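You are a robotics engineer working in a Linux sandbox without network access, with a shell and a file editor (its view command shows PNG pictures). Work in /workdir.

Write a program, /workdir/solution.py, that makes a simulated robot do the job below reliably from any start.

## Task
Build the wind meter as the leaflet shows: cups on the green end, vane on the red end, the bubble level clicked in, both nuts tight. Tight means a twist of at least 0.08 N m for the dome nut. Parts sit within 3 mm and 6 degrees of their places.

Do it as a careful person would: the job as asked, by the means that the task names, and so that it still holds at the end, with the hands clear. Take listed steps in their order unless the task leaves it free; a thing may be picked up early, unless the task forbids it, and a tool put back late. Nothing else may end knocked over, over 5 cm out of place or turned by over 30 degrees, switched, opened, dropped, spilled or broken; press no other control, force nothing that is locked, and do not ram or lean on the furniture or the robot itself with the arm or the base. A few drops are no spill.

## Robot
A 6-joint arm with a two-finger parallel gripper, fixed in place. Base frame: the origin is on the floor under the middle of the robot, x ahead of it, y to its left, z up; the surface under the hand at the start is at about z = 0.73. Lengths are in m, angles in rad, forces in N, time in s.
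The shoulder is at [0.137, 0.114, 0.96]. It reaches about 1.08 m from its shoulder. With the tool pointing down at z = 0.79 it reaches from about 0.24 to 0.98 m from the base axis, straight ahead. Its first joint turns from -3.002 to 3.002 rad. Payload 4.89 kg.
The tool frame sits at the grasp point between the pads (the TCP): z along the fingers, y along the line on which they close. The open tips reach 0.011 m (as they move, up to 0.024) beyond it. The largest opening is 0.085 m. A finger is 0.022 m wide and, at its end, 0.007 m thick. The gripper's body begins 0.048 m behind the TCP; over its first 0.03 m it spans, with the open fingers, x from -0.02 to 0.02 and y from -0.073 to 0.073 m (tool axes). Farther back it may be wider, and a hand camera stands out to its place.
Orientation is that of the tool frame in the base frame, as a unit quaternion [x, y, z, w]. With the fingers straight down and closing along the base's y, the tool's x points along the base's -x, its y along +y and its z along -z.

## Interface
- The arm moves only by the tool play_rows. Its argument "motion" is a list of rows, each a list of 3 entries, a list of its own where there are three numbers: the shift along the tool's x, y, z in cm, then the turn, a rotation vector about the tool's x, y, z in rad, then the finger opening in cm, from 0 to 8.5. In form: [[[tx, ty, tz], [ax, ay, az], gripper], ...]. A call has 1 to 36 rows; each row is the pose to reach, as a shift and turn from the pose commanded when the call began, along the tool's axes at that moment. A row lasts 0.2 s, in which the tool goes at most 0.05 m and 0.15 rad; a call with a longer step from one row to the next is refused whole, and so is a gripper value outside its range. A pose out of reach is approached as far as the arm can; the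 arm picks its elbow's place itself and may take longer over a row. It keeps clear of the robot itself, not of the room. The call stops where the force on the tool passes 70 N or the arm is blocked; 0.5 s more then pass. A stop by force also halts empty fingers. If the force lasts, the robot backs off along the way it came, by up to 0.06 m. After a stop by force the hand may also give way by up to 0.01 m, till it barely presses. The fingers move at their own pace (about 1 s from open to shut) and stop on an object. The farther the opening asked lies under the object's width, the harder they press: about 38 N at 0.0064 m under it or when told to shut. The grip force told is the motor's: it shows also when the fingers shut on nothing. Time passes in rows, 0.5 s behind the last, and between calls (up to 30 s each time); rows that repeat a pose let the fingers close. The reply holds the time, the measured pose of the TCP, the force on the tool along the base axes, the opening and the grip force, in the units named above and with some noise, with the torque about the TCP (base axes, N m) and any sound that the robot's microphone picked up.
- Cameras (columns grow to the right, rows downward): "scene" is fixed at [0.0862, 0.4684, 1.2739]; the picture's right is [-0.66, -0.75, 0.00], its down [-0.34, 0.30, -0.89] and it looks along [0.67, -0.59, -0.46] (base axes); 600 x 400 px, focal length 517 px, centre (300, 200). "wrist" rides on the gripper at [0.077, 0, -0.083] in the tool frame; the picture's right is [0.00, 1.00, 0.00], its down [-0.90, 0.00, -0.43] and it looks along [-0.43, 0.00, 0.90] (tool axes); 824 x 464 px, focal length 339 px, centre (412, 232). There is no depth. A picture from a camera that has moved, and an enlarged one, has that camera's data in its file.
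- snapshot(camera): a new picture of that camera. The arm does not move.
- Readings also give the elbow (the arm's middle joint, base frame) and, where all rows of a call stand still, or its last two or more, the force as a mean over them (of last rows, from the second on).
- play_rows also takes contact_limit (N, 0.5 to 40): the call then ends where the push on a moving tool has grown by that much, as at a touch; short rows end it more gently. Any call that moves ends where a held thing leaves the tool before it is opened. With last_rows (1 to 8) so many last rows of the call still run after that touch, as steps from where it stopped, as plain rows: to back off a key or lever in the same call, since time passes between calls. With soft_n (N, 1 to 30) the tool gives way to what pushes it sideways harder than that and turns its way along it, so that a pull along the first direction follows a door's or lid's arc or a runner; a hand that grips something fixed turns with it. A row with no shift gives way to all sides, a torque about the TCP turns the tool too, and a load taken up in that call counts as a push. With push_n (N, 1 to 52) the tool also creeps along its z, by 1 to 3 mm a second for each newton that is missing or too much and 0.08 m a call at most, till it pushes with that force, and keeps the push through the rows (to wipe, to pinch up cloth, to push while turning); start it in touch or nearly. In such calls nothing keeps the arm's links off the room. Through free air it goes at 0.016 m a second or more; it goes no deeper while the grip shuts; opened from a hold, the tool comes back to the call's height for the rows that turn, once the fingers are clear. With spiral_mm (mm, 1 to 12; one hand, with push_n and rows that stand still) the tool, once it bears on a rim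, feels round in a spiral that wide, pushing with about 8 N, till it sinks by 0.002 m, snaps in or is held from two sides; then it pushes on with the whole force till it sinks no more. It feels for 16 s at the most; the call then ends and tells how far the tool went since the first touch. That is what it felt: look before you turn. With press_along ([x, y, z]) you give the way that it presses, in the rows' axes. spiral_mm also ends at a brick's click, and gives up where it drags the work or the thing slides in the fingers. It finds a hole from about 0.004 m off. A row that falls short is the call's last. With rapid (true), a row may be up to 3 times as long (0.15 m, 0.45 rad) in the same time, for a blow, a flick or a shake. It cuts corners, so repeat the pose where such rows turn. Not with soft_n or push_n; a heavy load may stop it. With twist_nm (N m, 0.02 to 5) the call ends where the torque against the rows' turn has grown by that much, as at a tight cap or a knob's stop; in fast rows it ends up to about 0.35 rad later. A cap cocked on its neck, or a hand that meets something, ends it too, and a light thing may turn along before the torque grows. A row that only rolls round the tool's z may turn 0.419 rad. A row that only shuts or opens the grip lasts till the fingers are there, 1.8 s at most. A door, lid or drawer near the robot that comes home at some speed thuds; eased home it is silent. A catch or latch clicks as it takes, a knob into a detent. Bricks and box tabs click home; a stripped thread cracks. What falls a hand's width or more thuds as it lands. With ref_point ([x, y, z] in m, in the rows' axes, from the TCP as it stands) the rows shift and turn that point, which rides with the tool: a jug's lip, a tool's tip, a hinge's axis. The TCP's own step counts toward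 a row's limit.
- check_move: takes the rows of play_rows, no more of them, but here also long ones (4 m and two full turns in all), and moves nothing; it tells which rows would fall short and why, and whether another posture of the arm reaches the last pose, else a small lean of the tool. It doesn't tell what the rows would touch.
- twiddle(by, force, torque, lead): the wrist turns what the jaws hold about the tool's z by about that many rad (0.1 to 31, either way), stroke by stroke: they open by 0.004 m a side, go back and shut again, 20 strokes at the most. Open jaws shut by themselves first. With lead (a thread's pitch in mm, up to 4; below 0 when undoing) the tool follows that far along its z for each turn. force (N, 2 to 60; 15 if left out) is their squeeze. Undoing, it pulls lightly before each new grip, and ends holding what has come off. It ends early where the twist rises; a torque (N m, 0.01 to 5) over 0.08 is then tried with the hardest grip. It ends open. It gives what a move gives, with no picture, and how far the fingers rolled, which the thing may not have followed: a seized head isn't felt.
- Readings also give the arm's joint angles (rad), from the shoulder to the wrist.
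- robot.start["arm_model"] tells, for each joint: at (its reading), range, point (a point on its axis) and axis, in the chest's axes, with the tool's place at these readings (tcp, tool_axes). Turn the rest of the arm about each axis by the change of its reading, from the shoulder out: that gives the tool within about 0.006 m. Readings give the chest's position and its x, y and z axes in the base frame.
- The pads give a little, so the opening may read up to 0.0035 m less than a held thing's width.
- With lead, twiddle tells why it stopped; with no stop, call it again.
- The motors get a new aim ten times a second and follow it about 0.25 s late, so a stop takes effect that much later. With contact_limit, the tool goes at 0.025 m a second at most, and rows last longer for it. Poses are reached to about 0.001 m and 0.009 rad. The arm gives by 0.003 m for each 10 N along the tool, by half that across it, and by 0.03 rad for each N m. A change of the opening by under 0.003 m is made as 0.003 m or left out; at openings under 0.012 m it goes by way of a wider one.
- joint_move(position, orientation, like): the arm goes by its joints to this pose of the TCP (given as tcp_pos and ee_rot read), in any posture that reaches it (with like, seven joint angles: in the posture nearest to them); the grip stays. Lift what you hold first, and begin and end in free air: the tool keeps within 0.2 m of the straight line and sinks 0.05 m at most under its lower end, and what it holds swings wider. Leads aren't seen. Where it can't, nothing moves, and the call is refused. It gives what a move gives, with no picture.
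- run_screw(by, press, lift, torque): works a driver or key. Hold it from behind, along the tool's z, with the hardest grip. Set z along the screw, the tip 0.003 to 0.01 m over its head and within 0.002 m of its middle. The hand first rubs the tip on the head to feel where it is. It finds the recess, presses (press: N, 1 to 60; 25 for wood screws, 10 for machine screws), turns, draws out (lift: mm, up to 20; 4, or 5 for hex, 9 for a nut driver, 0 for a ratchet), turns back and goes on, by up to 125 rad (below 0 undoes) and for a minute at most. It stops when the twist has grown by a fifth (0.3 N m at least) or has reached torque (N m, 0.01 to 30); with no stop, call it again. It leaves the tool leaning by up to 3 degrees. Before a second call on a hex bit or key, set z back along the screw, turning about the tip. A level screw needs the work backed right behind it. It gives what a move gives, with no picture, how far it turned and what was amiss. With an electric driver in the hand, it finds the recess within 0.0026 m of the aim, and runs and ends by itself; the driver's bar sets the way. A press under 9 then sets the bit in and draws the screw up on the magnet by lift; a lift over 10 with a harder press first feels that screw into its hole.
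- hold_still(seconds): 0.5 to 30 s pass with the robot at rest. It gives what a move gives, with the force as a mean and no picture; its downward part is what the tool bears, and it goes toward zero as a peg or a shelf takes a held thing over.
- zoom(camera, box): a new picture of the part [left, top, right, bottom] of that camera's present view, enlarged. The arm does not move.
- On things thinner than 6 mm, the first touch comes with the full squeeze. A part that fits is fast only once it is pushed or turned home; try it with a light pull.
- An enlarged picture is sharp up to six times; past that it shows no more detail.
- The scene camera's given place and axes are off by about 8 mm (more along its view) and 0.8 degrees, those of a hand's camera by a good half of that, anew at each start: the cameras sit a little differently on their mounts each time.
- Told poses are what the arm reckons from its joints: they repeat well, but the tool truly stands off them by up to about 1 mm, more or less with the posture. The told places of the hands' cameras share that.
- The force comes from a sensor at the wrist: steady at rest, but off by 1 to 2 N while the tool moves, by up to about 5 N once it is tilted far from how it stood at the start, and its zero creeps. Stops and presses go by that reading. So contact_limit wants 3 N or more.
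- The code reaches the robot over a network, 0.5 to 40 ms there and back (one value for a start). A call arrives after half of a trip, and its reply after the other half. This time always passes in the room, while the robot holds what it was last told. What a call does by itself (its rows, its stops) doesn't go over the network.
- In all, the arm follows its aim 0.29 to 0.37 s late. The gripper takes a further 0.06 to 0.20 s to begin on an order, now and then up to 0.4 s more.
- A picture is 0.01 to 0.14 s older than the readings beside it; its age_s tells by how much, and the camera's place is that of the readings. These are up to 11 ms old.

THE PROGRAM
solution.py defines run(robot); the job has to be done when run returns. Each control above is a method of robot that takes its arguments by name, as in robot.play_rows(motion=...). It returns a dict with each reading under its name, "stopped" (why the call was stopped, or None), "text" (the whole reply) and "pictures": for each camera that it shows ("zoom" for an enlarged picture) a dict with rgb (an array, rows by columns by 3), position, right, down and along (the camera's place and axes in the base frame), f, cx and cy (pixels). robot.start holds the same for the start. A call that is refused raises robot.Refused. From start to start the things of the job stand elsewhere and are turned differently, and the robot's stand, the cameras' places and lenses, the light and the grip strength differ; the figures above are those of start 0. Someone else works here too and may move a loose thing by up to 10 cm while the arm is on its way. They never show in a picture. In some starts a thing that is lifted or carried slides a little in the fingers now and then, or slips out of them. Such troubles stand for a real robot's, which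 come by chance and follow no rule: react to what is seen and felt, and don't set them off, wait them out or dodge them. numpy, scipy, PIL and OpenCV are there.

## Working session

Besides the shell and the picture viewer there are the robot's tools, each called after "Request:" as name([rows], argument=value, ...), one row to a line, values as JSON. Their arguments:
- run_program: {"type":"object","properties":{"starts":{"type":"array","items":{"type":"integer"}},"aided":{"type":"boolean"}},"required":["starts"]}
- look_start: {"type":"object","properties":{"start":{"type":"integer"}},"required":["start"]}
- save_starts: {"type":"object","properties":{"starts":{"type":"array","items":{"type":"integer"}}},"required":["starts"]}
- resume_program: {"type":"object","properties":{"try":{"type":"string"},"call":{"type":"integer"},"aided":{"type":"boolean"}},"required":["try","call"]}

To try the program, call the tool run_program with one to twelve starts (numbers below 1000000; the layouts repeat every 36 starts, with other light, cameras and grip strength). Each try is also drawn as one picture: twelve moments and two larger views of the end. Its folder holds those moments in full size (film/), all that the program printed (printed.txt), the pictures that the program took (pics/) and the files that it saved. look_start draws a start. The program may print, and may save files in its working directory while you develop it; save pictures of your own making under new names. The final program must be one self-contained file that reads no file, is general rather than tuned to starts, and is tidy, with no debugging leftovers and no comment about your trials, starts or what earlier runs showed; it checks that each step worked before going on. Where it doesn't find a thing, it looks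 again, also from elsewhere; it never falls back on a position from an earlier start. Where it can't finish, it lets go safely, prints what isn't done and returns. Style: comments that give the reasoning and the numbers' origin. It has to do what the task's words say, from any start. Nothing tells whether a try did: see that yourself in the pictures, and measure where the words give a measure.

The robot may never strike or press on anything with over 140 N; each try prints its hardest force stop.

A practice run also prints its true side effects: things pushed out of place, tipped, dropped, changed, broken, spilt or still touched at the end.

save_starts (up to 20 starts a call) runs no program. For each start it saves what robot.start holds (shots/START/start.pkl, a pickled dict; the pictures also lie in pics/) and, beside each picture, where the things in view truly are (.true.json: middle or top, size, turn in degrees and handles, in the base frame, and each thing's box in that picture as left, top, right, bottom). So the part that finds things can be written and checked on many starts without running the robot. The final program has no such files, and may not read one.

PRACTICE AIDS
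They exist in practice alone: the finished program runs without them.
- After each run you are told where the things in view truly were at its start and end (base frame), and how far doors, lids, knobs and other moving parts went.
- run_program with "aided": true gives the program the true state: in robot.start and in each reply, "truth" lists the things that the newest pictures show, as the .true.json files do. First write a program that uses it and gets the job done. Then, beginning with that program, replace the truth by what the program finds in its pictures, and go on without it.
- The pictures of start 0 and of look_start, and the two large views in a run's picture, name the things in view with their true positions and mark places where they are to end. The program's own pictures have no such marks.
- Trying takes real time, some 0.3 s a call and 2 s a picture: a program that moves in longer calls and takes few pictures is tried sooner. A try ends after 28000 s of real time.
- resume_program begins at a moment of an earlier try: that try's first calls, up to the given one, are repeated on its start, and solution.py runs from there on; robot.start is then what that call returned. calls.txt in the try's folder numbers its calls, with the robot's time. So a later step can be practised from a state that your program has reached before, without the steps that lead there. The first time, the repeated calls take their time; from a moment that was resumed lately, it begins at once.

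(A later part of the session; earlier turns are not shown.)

```bash
cd /workdir/dev; cat p7_hand.py
```

```text
# ----------------------------------------------------------------------------------------
# Handling: taking parts, checking them in the hand, pushing them home, putting them down
# ----------------------------------------------------------------------------------------

FIXTURES = [CROSS_ARM, CUP_RACK, VANE_RACK, LEAFLET]
PARTS = [LEVEL, SPEED_SENSOR, DIRECTION_SENSOR, TALL_HOUSING, SHORT_HOUSING, BEARING, BEARING,
         CUP_HUB, VANE_HUB, CUP, CUP, CUP, TAIL, POINTER, NUT, NUT]
HUBS = (CUP_HUB, VANE_HUB)
PEGGED = (CUP, TAIL, POINTER)

# How a round part is held, in mm: its width there, and how far the tips stay over its underside.
HOLDS = {LEVEL: (20, 5.5), SPEED_SENSOR: (27, 1.8), DIRECTION_SENSOR: (27, 1.8), TALL_HOUSING: (27, 25),
         SHORT_HOUSING: (38, 3), BEARING: (18.8, 0), CUP_HUB: (42, 3), VANE_HUB: (42, 3), NUT: (24, 2.5)}
PLAY = 10 * MM      # the fingers open this much wider than a part
SQUEEZE = 7 * MM    # and shut this much narrower, which gives their full force
YAWS = np.arange(-180, 180, 15) * DEG
LEANS = np.array([0, 10, -10, 20, -20, 30, -30, 40, -40]) * DEG
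# Where to try next when a part catches. Bores and sockets take a miss of about 0.7 mm.
ASIDE = [np.zeros(3)] + [radius * MM * level_way((first + angle) * DEG)
                         for radius, first in ((0.8, 0), (1.4, 45), (2.0, 0)) for angle in (0, 180, 90, 270)]


class Grip:
    """The hand's pose in a part's frame, the part's width there, and how unwelcome the grip is.

    Pads that come at a stem askew roll it square as they shut.
    """

    def __init__(self, hand, width, cost, askew=0.0):
        self.hand, self.width, self.cost, self.askew = hand, width, cost, askew

    def on(self, part):
        return part.place @ turn(self.askew * X) @ self.hand


def pads_on(height, yaw, lean, width, low_corner=12 * MM):
    """The hand with the lowest point of its tips at a height. Leaning, it holds near that corner."""
    along = low_corner * np.sin(np.clip(lean, -30 * DEG, 30 * DEG))
    height += (PAD_HALF - abs(along)) * abs(np.sin(lean))
    return shift(height * Z) @ pointing_down(yaw, lean) @ shift([-along, 0, -tip_reach(width)])


def round_grips(shape, leans=LEANS):
    width, tips = np.array(HOLDS[shape]) * MM
    return [Grip(pads_on(tips, yaw, lean, width), width, 6 * abs(lean)) for lean in leans for yaw in YAWS]


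def stem_grips(shape):
    """Grips with the pads flat on the stem. At yaw 0 the camera is on the peg's side and sees it.

    A part that stands in its rack or hub is held just outside the peg's head, with the tips
    level with the stem's underside. One that lies is held from the side, outside the hub's rim.
    """
    width, middle = 2 * STEM_HALF, (13 if shape is POINTER else 16) * MM
    grips = [Grip(shift(middle * X) @ pads_on(-2.3 * MM, yaw, 0, width), width, yaw) for yaw in (0, np.pi)]
    grips += [Grip(shift((middle + 6 * MM) * X) @ pads_on(-2.8 * MM, yaw, lean, width, 0), width, 4 + yaw + 6 * abs(lean))
              for lean in 1.2 * LEANS[1:5] for yaw in (0, np.pi) if shape is not POINTER]
    return grips + [Grip(shift((middle + 6 * MM) * X) @ turn(side * X) @ pads_on(-depth, yaw, lean, width, 0), width,
                         2 + yaw + 3 * abs(lean) + (5 * MM - depth) / MM)
                    for side in (-90 * DEG, 90 * DEG) for lean in 1.2 * LEANS[:7]
                    for depth in (5 * MM, 3 * MM) for yaw in (0, np.pi)]


def rough_grips(shape):
    """All grips on the stem that touch nothing else of the part. They serve to move it, not to fit it."""
    width, grips = 2 * STEM_HALF, []
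    for middle, side, lean, depth, yaw in itertools.product((11, 16, 21, 26), YAWS[::6], 1.4 * LEANS, (6, 3), (0, np.pi)):
        hand = shift(middle * MM * X) @ turn(side * X) @ pads_on(-depth * MM, yaw, lean, width, 0)
        if hand_gap(hand, width + 2 * MM, shape.skin) > 0.5 * MM:
            grips += [Grip(hand, width, 4 * abs(roll) + 2 * abs(lean) + (6 - depth) / 2, roll) for roll in 1.75 * LEANS[:5]]
    return grips


def squared(place):
    """A stem's place in the tool frame once the pads have shut on it: flat between them, and centred."""
    face = place[:3, 1 + (abs(place[1, 2]) > abs(place[1, 1]))]
    normal = np.cross(face * np.sign(face[1]), Y)
    pivot = apply(place, -(place[0, 3] / place[0, 0]) * X)
    return shift(pivot * (1, 0, 1)) @ turn(unit(normal) * np.arcsin(length(normal))) @ shift(-pivot) @ place


def way_out(hand):
    """The most nearly upward way that runs along the pads."""
    return unit(Z - hand[2, 1] * hand[:3, 1])


class Hands(Bench):
    def __init__(self, robot):
        super().__init__(robot)
        self.down = Z   # which way was down, in the tool frame, when the held part was taken
        self.fit_to_use = False     # whether it may be fitted as it is held

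    def holders(self, part):
        """The stand or rack that a part is in. The fingers come close to it, and go by feel there."""
        return [thing for thing in self.things if part.place[2, 2] > 0.9 and (
            thing.shape is BEARING_STAND and length((thing.middle - part.middle)[:2]) < 8 * MM
            or thing.shape in (CUP_RACK, VANE_RACK) and part.shape in PEGGED
            and (np.abs(apply(inverse(thing.place), part.place[:3, 3])[:2]) < (8 * MM, thing.shape.high[1])).all())]

    def merit(self, space, hand, width, travel, floor):
        """The room, in mm up to 5, for the open hand on its way in, less a little for an awkward wrist."""
        flipped = is_sideways(hand)
        joints = self.arm.solve(hand, flipped)
        # The last 1.5 mm are gone by feel, so a touch there does no harm.
        room = -1 if joints is None else min(
            space.gap(shift(height * (Z if flipped else way_out(hand))) @ hand, width + PLAY, flipped, floor)
            for height in (1.5 * MM, travel / 2, travel + 15 * MM))
        if room < 0.5 * MM:
            return -np.inf
        return min(room / MM, 5) - 0.5 * abs(joints[5]) - 3 * flipped * abs(np.cos(joints[4]))

    def choose_grip(self, part, grips, seats, travel, spared=()):
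        """The grip and the number of the seat that leave most room at both ends of the carry, or None.

        seats holds pairs of a place for the part and how unwelcome that is. The spared things
        do not count there.
        """
        here, there = self.space(part, *self.holders(part), loaded=False), self.space(part, *spared, loaded=False)
        floor = part.points[:, 2].min() if part.shape in PEGGED else 0
        known, best = {}, (-np.inf, None)

        def at_seat(hand, width):
            key = tuple(np.round(hand[:3].ravel(), 4) + 0.0)
            if key not in known:
                known[key] = self.merit(there, hand, width, travel, MAT_TOP - 2 * MM)
            return known[key]

        for grip in sorted(grips, key=lambda g: g.cost):
            if 10 - grip.cost < best[0] + 0.5:
                break
            hand = grip.on(part)
            if hand[2, 2] > -0.6:
                continue
            total = self.merit(here, hand, grip.width, 30 * MM, floor) - grip.cost
            if total == -np.inf or total + 5 < best[0] or hand_gap(hand, grip.width + 7 * MM, part.points) < 0.5 * MM:
                continue
            for number, (seat, cost) in enumerate(seats):
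                if total + 5 - cost > best[0] + 0.5:
                    merit = total + at_seat(seat @ grip.hand, grip.width) - cost
                    best = max(best, (merit, (grip, number)), key=lambda choice: choice[0])
        if best[1]: print("   grip", round(best[0], 1), show(best[1][0].hand), best[1][1])    #DEV
        return best[1]

    def choose_seat(self, seats, travel, costs=0):
        """The number of the seat that leaves most room to the hand, as it holds the part."""
        space = self.space(loaded=False)
        merits = [self.merit(space, self.hand_for(seat), self.arm.width, travel, MAT_TOP - 2 * MM) for seat in seats]
        if max(merits) == -np.inf:
            raise Trouble(f"there is no room to put the {self.held.shape.name} in its place")
        return int(np.argmax(np.subtract(merits, costs)))

    def inspect(self, part, tilts=None):
        """Fix a part's place by two close looks from different sides."""
        shape, place, views = part.shape, part.place, []
        near = shift(part.middle + 70 * MM * Z) @ pointing_down(self.arm.bearing(part.middle))
        if shape in PEGGED:
            for slant in (0, 40 * DEG):
                points = np.r_[part.points + 8 * MM, part.points - 8 * MM]
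                views.append(self.look_at([part], points, near, slant, views, 0.5 * slant * place[:3, 0], 0.16))
            # Only a socket holds such a part upright, and that holds it true.
            if tilts or self.holders(part):
                place = shift(place[:3, 3]) @ turn(heading(place[:3, 0]) * Z)
                place, met = search(views, shape, place, slack(4, tilts or [0.3, 1, 4]))
            else:
                place, met = max((search(views, shape, place @ turn(roll * X), slack(4, [12, 5, 4]))
                                  for roll in np.array([0, -25, 25]) * DEG), key=lambda found: found[1])
        else:
            turns = 10 * DEG if shape in HUBS else 0.0
            for slant in (0, 30 * DEG):
                views.append(self.look_at([part], apply(place, shape.skin), near, slant, views))
                place, met = locate(views[-1:], shape, place, 5 * MM, turns)
                if met < 0.3:
                    break
            place, met = fit(views, shape, place, slack([3, 3, 2], [0.01, 0.01, 3 if turns else 0.01]))
        print("   seen", shape.name, round(met, 2), show(place), "moved", show(inverse(part.place) @ place)); tile("seen", views, shape, place)    #DEV
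        if met < 0.4:
            raise Trouble(f"the {shape.name} is not where it was")
        part.place = place

    def take(self, part, grip):
        arm, hand, shape = self.arm, grip.on(part), part.shape
        above = shift(30 * MM * way_out(hand)) @ hand
        self.go(above, grip.width + PLAY)
        arm.move(blend(hand, above, 0.5), step=15 * MM)
        if arm.feel(hand[:3, 3] - arm.aim[:3, 3], step=2.5 * MM):
            if arm.place[2, 3] > hand[2, 3] + 2.5 * MM:
                arm.move(above)
                raise Trouble(f"the fingers met something at the {shape.name}")
            arm.move(raised(arm.place, 1 * MM))
        arm.grip(grip.width - SQUEEZE)
        print("   took", round(arm.width * 1e3, 1), arm.force, show(inverse(hand) @ arm.place))    #DEV
        if not grip.width - 3.5 * MM < arm.width < grip.width + (1.2 if shape in PEGGED and not grip.askew else 2.5) * MM:
            arm.grip(grip.width + PLAY)
            arm.move(above)
            raise Trouble(f"the fingers missed the {shape.name}")
        view = self.look_in_hand(shape, part.place)
        if shape in PEGGED:
            part.place = squared(inverse(view.hand) @ part.place)
        else:
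            # The part still stands on its ground, so its height is sure and one look tells the rest.
            place, met = locate([view], shape, part.place, 2.5 * MM, 2 * DEG * (shape in HUBS))
            print("   gripped", round(met, 2), show(inverse(part.place) @ place)); tile("gripped", [view], shape, place)    #DEV
            part.place = inverse(view.hand) @ place
        self.things.remove(part)
        self.fit_to_use = True
        self.held, self.down, arm.loaded = part, -arm.place[2, :3], True
        dump_held(self, view, "standing")    #DEV
        arm.move(above, step=10 * MM)

    def look_in_hand(self, shape, place):
        """A picture of a part between the fingers, or of its peg alone where that faces the camera."""
        peg_shows = shape in PEGGED and place[:3, 0] @ self.arm.place[:3, 0] < 0
        return self.look(apply(place, shape.skin[shape.skin[:, 0] < 5 * MM] if peg_shows else shape.skin))

    def check_held(self):
        """See whether the part has moved between the fingers.

        One picture tells little along its line of sight. So the part is taken to have slid
        downward and turned between the pads, and that only where it fits clearly better.
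        """
        arm, part = self.arm, self.held
        if not arm.holding:
            raise Trouble(f"the {part.shape.name} is not in the hand")
        view = self.look_in_hand(part.shape, arm.place @ part.place)
        dump_held(self, view, "carried")    #DEV
        pivot = apply(part.place, -part.place[0, 3] / part.place[0, 0] * X) if part.shape in PEGGED else part.middle
        frame = shift(pivot) @ turn(np.cross(Z, self.down))
        shape, frame = assembled("held", [(part.shape, inverse(frame) @ part.place)]), view.hand @ frame
        stayed, met = fit([view], shape, frame, slack([0.03, 0.3, 0.3], [0.02, 0.2, 0.02]))
        places = spread(stayed, (shift, Z, 6 * MM, 0.4 * MM), (turn, Y, 16 * DEG, 2 * DEG))
        moved = places[rate_places([view], shape, places, 0.4 * MM).argmax()]
        moved, better = fit([view], shape, moved, slack([0.05, 0.1, 1], [0.02, 1.5, 0.02]), 0.8 * MM)
        print("   in hand", round(met, 2), show(inverse(frame) @ stayed), round(better, 2), show(inverse(frame) @ moved), round(arm.width * 1e3, 1))    #DEV
        tile("held %.2f" % met, [view], shape, stayed)    #DEV
        if better > met + 0.2: print("   SLID"); tile("slid %.2f" % better, [view], shape, moved)    #DEV
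        part.place = inverse(view.hand) @ (moved if better > met + 0.2 else stayed) @ inverse(frame) @ view.hand @ part.place

    def hand_for(self, place):
        return place @ inverse(self.held.place)

    def let_go(self, height):
        """Open the fingers and draw them away from the part, to a height over it. Gives the part."""
        arm, part = self.arm, self.held
        part.place = arm.place @ part.place
        self.things.append(part)
        self.held, arm.loaded = None, False
        arm.grip(max(arm.opening, min(arm.width + PLAY, OPEN)))
        if is_sideways(arm.aim):
            arm.move(arm.aim @ shift(-25 * MM * Z), step=10 * MM)
        self.rise(height)
        return part

    def rise(self, height):
        """Go up. The robot halts once on the way if it takes the parting for a lost hold."""
        goal = raised(self.arm.aim, height)
        if self.arm.move(goal, step=20 * MM):
            self.arm.move(goal, step=20 * MM)

    def spare_places(self, part):
        """Ways for a part to rest at a free spot of the mat, each with how unwelcome it is."""
        rolls = {CUP: (90, 65, 115, 140, 40, -90), TAIL: (90, -90), POINTER: (90, -90, 135, -135)}.get(part.shape)
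        attitudes = [lying(part.shape, roll * DEG) for roll in rolls] if rolls else [SAME]
        return [(shift(spot) @ turn(yaw * Z) @ attitude, 2 * rank)
                for rank, attitude in enumerate(attitudes) for spot in self.free_spots(part) for yaw in YAWS[::3]]

    def set_down(self, place):
        self.go(self.hand_for(raised(place, 25 * MM)))
        self.check_held()
        self.arm.move(self.hand_for(raised(place, 12 * MM)))
        self.arm.feel(-20 * MM * Z, step=1.5 * MM)
        self.let_go(45 * MM)

    def lay_nearer(self, part):
        """Take a part in whatever way there is, and lay it where any grip is open."""
        places = self.spare_places(part)
        grips = rough_grips(part.shape) if part.shape in PEGGED else round_grips(part.shape)
        choice = self.choose_grip(part, [grip for grip in grips if not (grip.askew and self.holders(part))], places, 10 * MM)
        if choice is not None:
            print("   lay nearer", part.shape.name, show(part.place), show(places[choice[1]][0]), show(choice[0].on(part)))    #DEV
            self.take(part, choice[0])
            self.fit_to_use = False
            self.set_down(places[choice[1]][0])
        return choice is not None

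    def drag_clear(self, part):
        """Where the fingers find no room round a part, put their tips on it and draw it into the open."""
        arm, space = self.arm, self.space(part)
        spot = apply(part.place, BOWL if part.shape is CUP else part.shape.middle)
        spot[2] = part.points[length((part.points - spot)[:, :2]) < 20 * MM, 2].max()
        options = []
        for way, yaw, lean in itertools.product(map(level_way, YAWS[::2]), YAWS[::2], LEANS[:7]):
            hands = [shift(spot + step * way) @ pads_on(0, yaw, lean, 0, 0) for step in (0, 20 * MM, 40 * MM)]
            if arm.solve(raised(hands[0], 30 * MM)) is not None and min(space.gap(hand, 0) for hand in hands) > 2 * MM:
                room = sum(space.tree.query(part.points[::4] + step * way + 3 * MM * Z)[0].clip(0, 20 * MM).mean()
                           for step in (10 * MM, 25 * MM, 40 * MM))
                options.append((room - 0.01 * abs(lean) + 0.002 * way @ unit(arm.base - spot), hands))
        if not options:
            raise Trouble(f"there is no room to take the {part.shape.name}")
        first, _, last = max(options, key=lambda option: option[0])[1]
        print("   drag", show(first), show(last))    #DEV
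        self.go(raised(first, 30 * MM), 0)
        arm.move(raised(first, 6 * MM))
        arm.feel(-18 * MM * Z)
        print("   drag touch", show(inverse(first) @ arm.place), arm.force)    #DEV
        arm.feel(last[:3, 3] - first[:3, 3], 12, 4 * MM)
        self.rise(40 * MM)

    def lower(self, seat, stages, near):
        """Lower the held part by feel until it is near its seat; where it catches, try just beside.

        stages holds heights over the seat, each with the length of the rows that lead to it.
        """
        arm, hand = self.arm, self.hand_for(seat)
        for aside in ASIDE:
            if any(aside):
                arm.move(shift(aside) @ raised(hand, height + 2 * MM), rest=1)
            for level, step in stages:
                way = hand[2, 3] + level - arm.aim[2, 3]
                if way < -step and arm.feel(way * Z, step=step):
                    break
            height = arm.place[2, 3] - hand[2, 3]
            print("   lowered", show(inverse(seat) @ arm.place @ self.held.place), arm.force)    #DEV
            if height < near and arm.holding:
                return
        self.rise(max(stages[0][0] - height, 0) + 20 * MM)
        raise Trouble(f"the {self.held.shape.name} does not go into its place")
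```

```bash
cd /workdir/dev; cat p4_arm.py p6_bench.py
```

```text
# ----------------------------------------------------------------------------------------
# The arm and the hand camera
# ----------------------------------------------------------------------------------------

ROW_SHIFT, ROW_TURN, ROWS = 0.045, 0.13, 36     # a little under the limits of play_rows
STIFFNESS = 2.2 / MM    # with which the tool presses, in N for each m that its aim lies deeper


class Arm:
    """Moves by absolute poses, and works out beforehand which of them the arm reaches."""

    def __init__(self, robot):
        self.robot = robot
        model = robot.start["arm_model"]
        real = [k for k, axis in enumerate(model["axis"]) if np.any(axis)]
        self.real, self.limits = real, np.array(model["range"])[real]
        base, shoulder, elbow, wrist, bend, _ = np.array(model["point"])[real]
        sideways, outward = np.array(model["axis"])[real][[1, 4]]
        self.base = base + robot.start["chest position"]
        self.upper_arm, self.forearm = (length(v - (v @ sideways) * sideways) for v in (elbow - shoulder, wrist - elbow))
        self.side_step = (bend - base) @ sideways
        self.wrist_step = abs((model["tcp"] - bend) @ outward)
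        self.hand_length = (model["tcp"] - bend) @ np.array(model["tool_axes"][2])
        self.offset = np.zeros(3)
        self.told = ""      # the replies since it was last cleared, with the sounds heard
        self.note(robot.start)
        self.aim = self.place.copy()
        self.opening = min(self.width, 85 * MM)
        self.loaded = False     # whether a part is meant to be between the fingers

    def note(self, reply):
        self.place = pose(Rotation.from_quat(reply["ee_rot"]).as_matrix(), reply["tcp_pos"] + self.offset)
        self.joints = np.array(reply["joint angles"])[self.real]
        self.force = np.array(reply.get("mean force", reply["ft_force"]))
        self.width = reply["grip_width"]
        self.told += reply["text"]
        return reply["stopped"]

    def agree_with(self, hand):
        """The told places of tool and camera differ by up to 1 mm, with the posture.

        Things are measured by the camera, so each picture's word on the hand is taken.
        """
        change = shift(hand[:3, 3] - self.place[:3, 3])
        self.offset, self.place, self.aim = apply(change, self.offset), change @ self.place, change @ self.aim

    @property
    def flipped(self):
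        return self.joints[4] < 0

    @property
    def holding(self):
        return self.width > self.opening + 2 * MM

    def solve(self, place, flipped=False):
        """Joint angles for a pose, elbow up, or None if it is out of easy reach."""
        tool_x, _, tool_z, tcp = place[:3].T
        centre = tcp - self.hand_length * tool_z - self.base
        if length(centre[:2]) < 0.28:
            return None
        swing = heading(centre) - np.arcsin(self.side_step / length(centre[:2]))
        out, side = level_way(swing), level_way(swing + np.pi / 2)
        bend = np.arccos(np.clip(tool_z @ side, -1, 1)) * (-1 if flipped else 1)
        if abs(np.sin(bend)) < 0.35:    # near this stretch the wrist would spin round
            return None
        pitch = np.arctan2(-(tool_z @ out) / np.sin(bend), -tool_z[2] / np.sin(bend))
        link = np.cos(pitch) * out - np.sin(pitch) * Z
        roll = np.arctan2(tool_x @ np.cross(link, tool_z), -tool_x @ link)
        wrist = centre - self.wrist_step * link
        cos = (((wrist @ out) ** 2 + wrist[2] ** 2 - self.upper_arm ** 2 - self.forearm ** 2)
               / (2 * self.upper_arm * self.forearm))
        if not -1 < cos < np.cos(0.22):     # 5 mm short of the stretched arm
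            return None
        elbow = np.arccos(cos)
        shoulder = np.arctan2(wrist @ out, wrist[2]) - np.arctan2(self.forearm * np.sin(elbow),
                                                                 self.upper_arm + self.forearm * cos)
        middle = self.limits[3].mean()
        joints = np.array([wrap(swing), shoulder, elbow, middle + wrap(shoulder + elbow - pitch - middle), bend, roll])
        return joints if ((joints > self.limits[:, 0] + 0.15) & (joints < self.limits[:, 1] - 0.15)).all() else None

    def forward(self, joints):
        """The tool's pose at these joint angles, and points along the wrist and the forearm."""
        swing, shoulder, elbow, wrist_turn, bend, roll = joints
        out, side = level_way(swing), level_way(swing + np.pi / 2)
        upper, fore = (np.sin(angle) * out + np.cos(angle) * Z for angle in (shoulder, shoulder + elbow))
        end = self.base + self.upper_arm * upper + self.forearm * fore
        wrist = end + self.side_step * side
        pitch = shoulder + elbow - wrist_turn
        link = np.cos(pitch) * out - np.sin(pitch) * Z
        tool_z = np.cos(bend) * side + np.sin(bend) * np.cross(side, link)
        tool_x = -np.cos(roll) * link + np.sin(roll) * np.cross(link, tool_z)
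        place = pose(np.array([tool_x, np.cross(tool_z, tool_x), tool_z]).T,
                     wrist + self.wrist_step * link + self.hand_length * tool_z)
        return place, np.array([wrist, (wrist + end) / 2, end, end - 0.08 * fore, end - 0.16 * fore])

    def bearing(self, point):
        """The yaw in which the hand leans straight away from the shoulder."""
        away = (point - self.base)[:2]
        return heading(away) - np.arcsin(min(1, self.side_step / length(away)))

    def move(self, *places, opening=None, step=ROW_SHIFT, rest=0, **options):
        """Go through the places on straight lines. Gives the reason if the robot stopped."""
        if opening is not None:
            self.opening = float(np.clip(opening, 0, 85 * MM))
        path, last = [], self.aim
        for place in places or [self.aim]:
            between = inverse(last) @ place
            count = int(max(length(between[:3, 3]) / step, length(turn_vector(between)) / ROW_TURN) + 0.999)
            path += [blend(last, place, (k + 1) / max(count, 1)) for k in range(max(count, 1))]
            last = place
        path += [last] * rest
        while path:
            # A call ends before its turn nears half a circle, where rotation vectors jump.
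            moves = [inverse(self.aim) @ place for place in path[:ROWS]]
            moves = list(itertools.takewhile(lambda m: length(turn_vector(m)) < 2.8, moves))
            rows = [[(100 * m[:3, 3]).tolist(), turn_vector(m).tolist(), 100 * self.opening] for m in moves]
            stopped = self.note(self.robot.play_rows(motion=rows, **options))
            if stopped:
                self.aim = self.place.copy() if "measured one" in stopped else self.nearest([self.aim] + path[:len(rows)])
                if self.loaded and "left the tool" in stopped:
                    raise Trouble("the part slipped out of the fingers")
                return stopped
            self.aim, path = path[len(rows) - 1], path[len(rows):]
        return None

    def nearest(self, path):
        """The pose on a path that the tool has got to."""
        fine = [blend(a, b, share) for a, b in zip(path, path[1:]) for share in np.linspace(0, 1, 21)]
        miss = [inverse(place) @ self.place for place in fine]
        best = fine[np.argmin([length(m[:3, 3]) + 0.03 * length(turn_vector(m)) for m in miss])].copy()
        way = unit(path[-1][:3, 3] - path[0][:3, 3])
        best[:3, 3] += way * ((self.place[:3, 3] - best[:3, 3]) @ way)
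        return best

    def settle(self, place, close=0.75 * MM):
        """In free air: go to a pose, and take up any drift between this aim and the robot's own.

        The arm takes its aim in steps of 0.9 mm and 9 mrad, so a smaller miss tells nothing.
        """
        if not np.array_equal(place, self.aim):
            self.move(place, rest=2)
        for _ in range(2):
            miss = inverse(place) @ self.place
            if length(miss[:3, 3]) < close and length(turn_vector(miss)) < close / (80 * MM):
                break
            self.aim = blend(self.aim, self.place, 0.6 if length(miss[:3, 3]) < 2 * MM else 1)
            self.move(place, rest=2)

    def grip(self, opening):
        self.move(opening=opening, rest=2)
        return self.width

    def feel(self, way, limit=4.0, step=1 * MM):
        """Go along a way until the push has grown by limit; True at such a touch.

        A stop takes a third of a second, in which 1 mm rows add about 4 N.
        """
        return self.move(shift(way) @ self.aim, step=step, contact_limit=limit) is not None

    def swing(self, place, joints):
        """Change between the two postures of the wrist, which no straight move can."""
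        like = np.zeros(7)
        like[self.real] = joints
        stopped = self.note(self.robot.joint_move(position=place[:3, 3].tolist(), like=like.tolist(),
                                                  orientation=Rotation.from_matrix(place[:3, :3]).as_quat().tolist()))
        self.aim = self.place.copy()
        return stopped

    def twiddle(self, angle, torque):
        """Screw on what is between the fingers. Gives how far they rolled, and why they stopped."""
        reply = self.robot.twiddle(by=angle, force=15, torque=torque, lead=THREAD_PITCH / MM)
        stopped = self.note(reply)
        self.aim, self.opening = self.place.copy(), self.width
        return reply["fingers rolled"], stopped


class Eye:
    """The hand camera. Its true place on the hand is found once, by calibrate."""

    def __init__(self, arm):
        self.arm = arm
        picture = arm.robot.start["pictures"]["wrist"]
        self.mount = inverse(arm.place) @ told_camera(picture)
        self.focal, self.size = picture["f"], np.array(picture["rgb"].shape[1::-1])
        self.correction = SAME

    def zoom(self, box):
        picture = self.arm.robot.zoom(camera="wrist", box=[int(round(edge)) for edge in box])["pictures"]["zoom"]
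        hand = told_camera(picture) @ inverse(self.mount)
        self.arm.agree_with(hand)
        return View(picture, self.correction, hand, self.arm.width)

    def look(self, points, border=6 * MM):
        """An enlarged picture that takes in the points; six times is as sharp as it gets."""
        local = apply(inverse(self.arm.place @ self.mount @ self.correction), np.reshape(points, (-1, 3)))
        pixels = self.size / 2 + self.focal * local[:, :2] / np.maximum(local[:, 2:], 0.02)
        low, high = pixels.min(0), pixels.max(0)
        needed = high - low + 2 * border * self.focal / max(local[:, 2].min(), 0.02)
        half = self.size / 2 * np.clip((needed / self.size).max(), 1 / 6, 1)
        middle = np.clip((low + high) / 2, half, self.size - half)
        return self.zoom(np.r_[middle - half, middle + half])

    def centre_on_tool(self, hands):
        """Take out of the mount that part of the offsets, at these hands, which turns with the tool."""
        matrix = np.vstack([np.c_[hand[:3, :2], np.eye(3)] for hand, _ in hands])
        print("   mount", np.linalg.lstsq(matrix, np.concatenate([offset for _, offset in hands]), rcond=None)[0] / MM)    #DEV
        self.mount[:2, 3] += np.linalg.lstsq(matrix, np.concatenate([offset for _, offset in hands]), rcond=None)[0][:2]

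    def stand(self, point, distance, hand, off_axis, aside=0.0):
        """The hand, moved to where the camera sees a point off_axis from the tool's z, toward the fingers."""
        ray = unit(np.array([-np.tan(off_axis), np.tan(aside), 1]))
        return shift(point - apply(hand, self.mount[:3, 3] + distance * ray)) @ hand

    def takes_in(self, hand, points):
        """Whether the points lie between the picture's upper edge and the fingertips."""
        x, y, z = (apply(inverse(hand), points) - self.mount[:3, 3]).T
        return ((-x > np.tan(-6 * DEG) * z) & (-x < np.tan(30 * DEG) * z) & (np.abs(y) < 0.9 * z)).all()


# ----------------------------------------------------------------------------------------
# The bench: what stands where, and moves and looks that keep clear of it
# ----------------------------------------------------------------------------------------

WIDE_BERTH = 12 * MM    # kept from all things on the way
LINK_RADIUS = 62 * MM   # of the wrist and the forearm
OPEN = 85 * MM


def is_sideways(hand):
    """A hand that points nearly level is reached with the wrist turned over."""
    return hand[2, 2] > -0.4


def hand_gap(hand, opening, points):
    """The least distance from the hand to the points, up to 30 mm."""
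    low, high = hand_boxes(opening)
    points = apply(inverse(hand), points)
    points = points[((points > low.min(0) - 30 * MM) & (points < high.max(0) + 30 * MM)).all(1), None]
    return length(np.maximum(np.maximum(low - points, points - high), 0)).min(initial=30 * MM)


class Space:
    """The room that some things leave to the hand and to what it holds."""

    def __init__(self, arm, things, held=None):
        self.arm = arm
        self.points = np.concatenate([thing.points for thing in things] + [[(0, 0, -1.0)]])
        self.tree = cKDTree(self.points)
        self.held = None if held is None else held.points[::3]

    def gap(self, hand, opening, flipped=False, floor=MAT_TOP):
        """The least distance to a thing or the floor, up to 30 mm; -1 for a pose out of reach."""
        joints = self.arm.solve(hand, flipped)
        if joints is None:
            return -1.0
        links = self.arm.forward(joints)[1]
        low, high = hand_boxes(opening)
        upward = hand[2, :3]
        gaps = [30 * MM, self.tree.query(links, distance_upper_bound=0.1)[0].min() - LINK_RADIUS,
                links[:, 2].min() - LINK_RADIUS - MAT_TOP,
                hand[2, 3] + np.minimum(low * upward, high * upward).sum(1).min() - floor]
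        gaps.append(hand_gap(hand, opening, self.points))
        if self.held is not None:
            held = apply(hand, self.held)
            gaps += [self.tree.query(held, distance_upper_bound=30 * MM)[0].min(), held[:, 2].min() - floor]
        return min(gaps)

    def hides(self, hand, eye, point):
        """Whether something stands in the line of sight, short of the point's last 25 mm."""
        line = along_lines([eye], [point + 25 * MM * unit(eye - point)], 4 * MM)[0]
        trees = [self.tree] + ([] if self.held is None else [cKDTree(apply(hand, self.held))])
        return any(tree.query(line, distance_upper_bound=0.01)[0].min() < 8 * MM for tree in trees)


class Bench:
    def __init__(self, robot):
        self.arm = Arm(robot)
        self.eye = Eye(self.arm)
        self.things = []
        self.held = None    # a thing whose place is in the tool frame
        self.mat = find_mat([View(robot.start["pictures"]["scene"])])
        self.mat_colour = None

    def all(self, shape):
        return [thing for thing in self.things if thing.shape is shape]

    def space(self, *spared, loaded=True):
        return Space(self.arm, [t for t in self.things if t not in spared], self.held if loaded else None)

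    # Moving

    def lifted(self, place, height, flipped):
        """The pose at a height over a place, drawn in toward the robot as far as the reach asks."""
        inward = unit((self.arm.base - place[:3, 3]) * (1, 1, 0))
        for drawn in np.arange(0, 0.3, 0.01):
            above = shift(max(height - place[2, 3], 0) * Z + drawn * inward) @ place
            if self.arm.solve(above, flipped) is not None:
                return above
        return place

    def route(self, goal, opening):
        """The lowest way to a pose that keeps its berth. The joints turn evenly between its corners."""
        arm, space = self.arm, self.space()
        start, flipped = arm.aim, arm.flipped
        ends = [(place, max(space.gap(place, opening, flipped), 0)) for place in (start, goal)]
        for berth, back, height in itertools.product((WIDE_BERTH, 4 * MM), (0, 0.06), (0, 0.84, 0.88, 0.92, 0.96, 1.0, 1.06)):
            first, last = (place @ shift(-back * Z) for place in (start, goal))
            corners = [first, self.lifted(first, height, flipped), self.lifted(last, height, flipped), last, goal]
            joints = [arm.joints] + [arm.solve(place, flipped) for place in corners]
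            if any(angles is None for angles in joints):
                continue
            path = []
            for first, last in zip(joints, joints[1:]):
                # No part of the hand moves by more than 20 mm from one trial to the next.
                count = int(np.abs(last - first) @ (0.9, 0.9, 0.5, 0.3, 0.25, 0.1) / (20 * MM) + 0.8)
                path += [arm.forward(first + (last - first) * (k + 1) / count)[0] for k in range(count)]
            # Close to its ends the way may be as tight as they are.
            if all(space.gap(place, opening, flipped) >= min(
                    [berth] + [gap - 1.5 * MM + 0.1 * length(place[:3, 3] - end[:3, 3]) for end, gap in ends])
                   for place in path[:-1]):
                return thinned(start, path[:-1] + [goal])
        raise Trouble("there is no free way for the arm")

    def go(self, goal, opening=None, flipped=False):
        arm = self.arm
        if flipped != arm.flipped:
            self.flip(goal, flipped)
        opening = arm.opening if opening is None else opening
        path = self.route(goal, arm.width if self.held else opening)
        stopped = arm.move(*path, opening=opening, rest=2)
        if stopped:
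            raise Trouble(f"the arm was stopped on its way: {stopped}")
        arm.settle(goal, 2 * MM)

    def flip(self, goal, flipped):
        """Turn the wrist over, high above the near side of the mat.

        Only the last joint but one moves, by 50 degrees, through the stretch where it is straight.
        """
        arm = self.arm
        spot = arm.base + 0.62 * level_way(heading(goal[:3, 3] - arm.base)) + 0.06 * Z
        joints = arm.solve(shift(spot) @ pointing_down(arm.bearing(spot)))
        joints[3:] = joints[3] - 45 * DEG, (25 if flipped else -25) * DEG, np.clip(arm.joints[5], -2, 2)
        self.go(arm.forward(joints)[0], flipped=arm.flipped)
        joints[4] *= -1
        stopped = arm.swing(arm.forward(joints)[0], joints)
        if stopped or arm.flipped != flipped:
            raise Trouble(f"the wrist did not turn over: {stopped}")

    # Looking

    def viewpoint(self, spared, points, stands, unlike=(), flipped=False):
        """The first of the stands that is free and sees the points, from a side not yet seen."""
        space, sight, middle = self.space(), self.space(*spared), points.mean(0)
        for hand in stands:
            eye = apply(hand, self.eye.mount[:3, 3])
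            if (all(unit(eye - middle) @ unit(view.eye - middle) < np.cos(22 * DEG) for view in unlike)
                    and self.eye.takes_in(hand, points) and space.gap(hand, self.arm.width, flipped) >= WIDE_BERTH
                    and not sight.hides(hand, eye, middle)):
                return hand
        return None

    def stands(self, point, near, slant, distance, across):
        """Poses for a look at a point; first those near a pose, at the slant and square to across."""
        if is_sideways(near):
            axis = unit(np.cross(Z, near[:3, 2]))
            hands = [turn(yaw * Z) @ turn(dip * axis) @ near
                     for yaw in np.arange(-60, 61, 20) * DEG for dip in np.arange(15, 61, 15) * DEG]
        else:
            hands = [pointing_down(heading(np.cross(near[:3, 1], Z)) + yaw, lean)
                     for yaw in np.arange(-180, 180, 30) * DEG for lean in np.arange(-45, 46, 15) * DEG]
        found = []
        for hand in hands:
            turned = length(turn_vector(inverse(near) @ hand))
            for off_axis, back in itertools.product((0, 11 * DEG, 20 * DEG), (0, 0.03, 0.07, 0.13, 0.2)):
                stand = self.eye.stand(point, distance + back, hand, off_axis)
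                sight = unit(apply(stand, self.eye.mount[:3, 3]) - point)
                found.append((length(stand[:3, 3] - near[:3, 3]) + 0.12 * turned + back
                              + 0.4 * abs(np.arccos(sight[2]) - slant) + abs(sight @ across), stand))
        return [hand for _, hand in sorted(found, key=lambda entry: entry[0])]

    def look_at(self, things, points, near, slant=0.0, unlike=(), across=np.zeros(3), distance=0.15):
        """An enlarged picture of points on the given things, with the wrist in the posture of near."""
        middle, flipped = (points.min(0) + points.max(0)) / 2, is_sideways(near)
        hand = self.viewpoint(things, points, self.stands(middle, near, slant, distance, across), unlike, flipped)
        if hand is None:
            raise Trouble(f"there is no place to look at the {things[0].shape.name} from")
        self.go(hand, flipped=flipped)
        return self.look(points)

    def free_spots(self, part):
        """Spots on the mat with room for a part and the fingers, the roomiest of the near ones first."""
        spots = apply(self.mat, np.insert(patch(-6, 2, 14), 2, 0, 1) * 25 * MM)
        room = cKDTree(self.space(part).points[:, :2]).query(spots[:, :2])[0] - part.shape.size / 2
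        merit = np.minimum(room, 0.04) - 0.05 * length(spots - self.arm.base)
        return [spots[k] for k in np.argsort(-merit)[:5] if room[k] > 5 * MM]

    def look(self, points):
        view = self.eye.look(points, 10 * MM)
        view.covers = self.all(CUP_RACK) + self.all(VANE_RACK)
        return view

    def overview(self, slant=0.0):
        """Six pictures that cover the mat and its verge, each from about 0.38 m."""
        views, size = [], self.eye.size
        yaw = heading(self.mat[:3, 0])
        for forward, sideways in ((-0.1, -0.28), (-0.1, 0), (-0.1, 0.28), (0.11, 0.28), (0.11, 0), (0.11, -0.28)):
            point = apply(self.mat, (forward, sideways, 0))
            stands = (self.eye.stand(point, 0.38, pointing_down(yaw, lean), 12 * DEG)
                      for lean in slant + np.arange(0, 45, 4) * DEG)
            hand = next((hand for hand in stands if self.arm.solve(hand) is not None), None)
            if hand is not None:
                self.go(hand, None if self.held else OPEN)
                # The box leaves out the bottom third, which the fingers fill.
                views.append(self.eye.zoom(np.r_[size * (1 / 6, 0), size * (5 / 6, 2 / 3)]))
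        return views

    def plan_of(self, views, covering=()):
        return Plan(views, self.mat, MAT_HALF + 0.11, self.mat_colour, covering)

    def first_survey(self):
        """Find the mat and the cross arm, and square the camera up roughly on the latter."""
        if self.mat is None:
            self.mat = shift(self.arm.place[:3, 3] * (1.4, 1.4, 0) + MAT_TOP * Z) @ turn(heading(self.arm.place[:3, 3]) * Z)
        for _ in range(3):
            views, guess = self.overview(), self.mat
            self.mat = find_mat(views)
            if self.mat is None:
                raise Trouble("the mat is not in sight")
            if length(self.mat[:3, 3] - guess[:3, 3]) < 0.05 and length(turn_vector(inverse(guess) @ self.mat)) < 0.15:
                break
        self.mat_colour = np.median(np.concatenate([view.rgb[greenish(view.rgb)] for view in views]), 0)
        rough = self.plan_of(views).search(MARKS[CROSS_ARM], 1, ALL_ROUND)[0][1]
        sightings = [[], [], []]
        for view in views:
            if view.shows(apply(rough, CROSS_ARM.skin)).mean() > 0.35:
                place = locate([view], CROSS_ARM, rough, 20 * MM, 4 * DEG)[0]
                place, met = locate([view], CROSS_ARM, place, 4 * MM, 2 * DEG)
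                for seen, end in zip(sightings, (GREEN, SAME, RED)):
                    point = apply(place @ end, BEAM_TOP * Z)
                    if met > 0.35 and view.shows(point):
                        seen.append((view, point))
        if any(sightings):
            self.correct(calibrate([seen for seen in sightings if seen], 0.5 * MM)[0], views)
        return views

    def correct(self, correction, views):
        self.eye.correction = correction
        for view in views:
            view.camera = view.told @ correction

    def calibrate_on(self, bearing, views):
        """Find the camera's true place from looks at a bearing, whose seal shows sharply from all sides."""
        point, seen, hands = apply(bearing.place, 6 * MM * Z), [], []
        yaw = self.arm.bearing(point)
        for turned, lean, off_axis, aside, distance in (
                (0, 0, 10, 0, 0.24), (0, 25, 0, 0, 0.14), (0, -25, 25, 0, 0.14), (-80, 0, 10, 28, 0.15),
                (-150, -10, 22, 0, 0.14), (-80, 20, 5, -25, 0.16), (80, 20, 5, 25, 0.16), (80, 0, 10, -28, 0.15)):
            stands = (self.eye.stand(point, distance + back, pointing_down(yaw + (turned + veer) * DEG, lean * DEG),
                                     off_axis * DEG, aside * DEG)
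                      for back in (0, 0.03, 0.07, 0.12) for veer in (0, 25, -25))
            hand = self.viewpoint([bearing], point[None], stands)
            if hand is None:
                continue
            self.go(hand)
            view = self.eye.look(point, 25 * MM)
            hands.append((view.hand, self.arm.offset))
            place = locate([view], BEARING, bearing.place, 14 * MM)[0]
            place = locate([view], BEARING, place, 2.5 * MM)[0]
            place, met = fit([view], BEARING, place, slack(8, 0.01))
            if met > 0.45:
                # Only the line of sight counts, so the point is put back on the known height.
                seen.append((view, view.on_plane(view.project(apply(place, 6 * MM * Z)), point[2])))
        if len(seen) < 5:
            return False
        correction, residue = calibrate([seen], 0.15 * MM)
        print("   calibration", show(correction), round(residue * 1e3, 2))    #DEV
        if residue > 0.5 * MM:
            return False
        self.correct(correction, views)
        self.eye.centre_on_tool(hands)
        return True


def thinned(start, path):
    """Leave out as many of the poses as the length of a row allows."""
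    kept = [start]
    for place, following in zip(path, path[1:]):
        step = inverse(kept[-1]) @ following
        bent = unit(place[:3, 3] - kept[-1][:3, 3]) @ unit(following[:3, 3] - place[:3, 3]) < 0.9
        if bent or length(step[:3, 3]) > ROW_SHIFT or length(turn_vector(step)) > ROW_TURN:
            kept.append(place)
    return kept[1:] + path[-1:]
```

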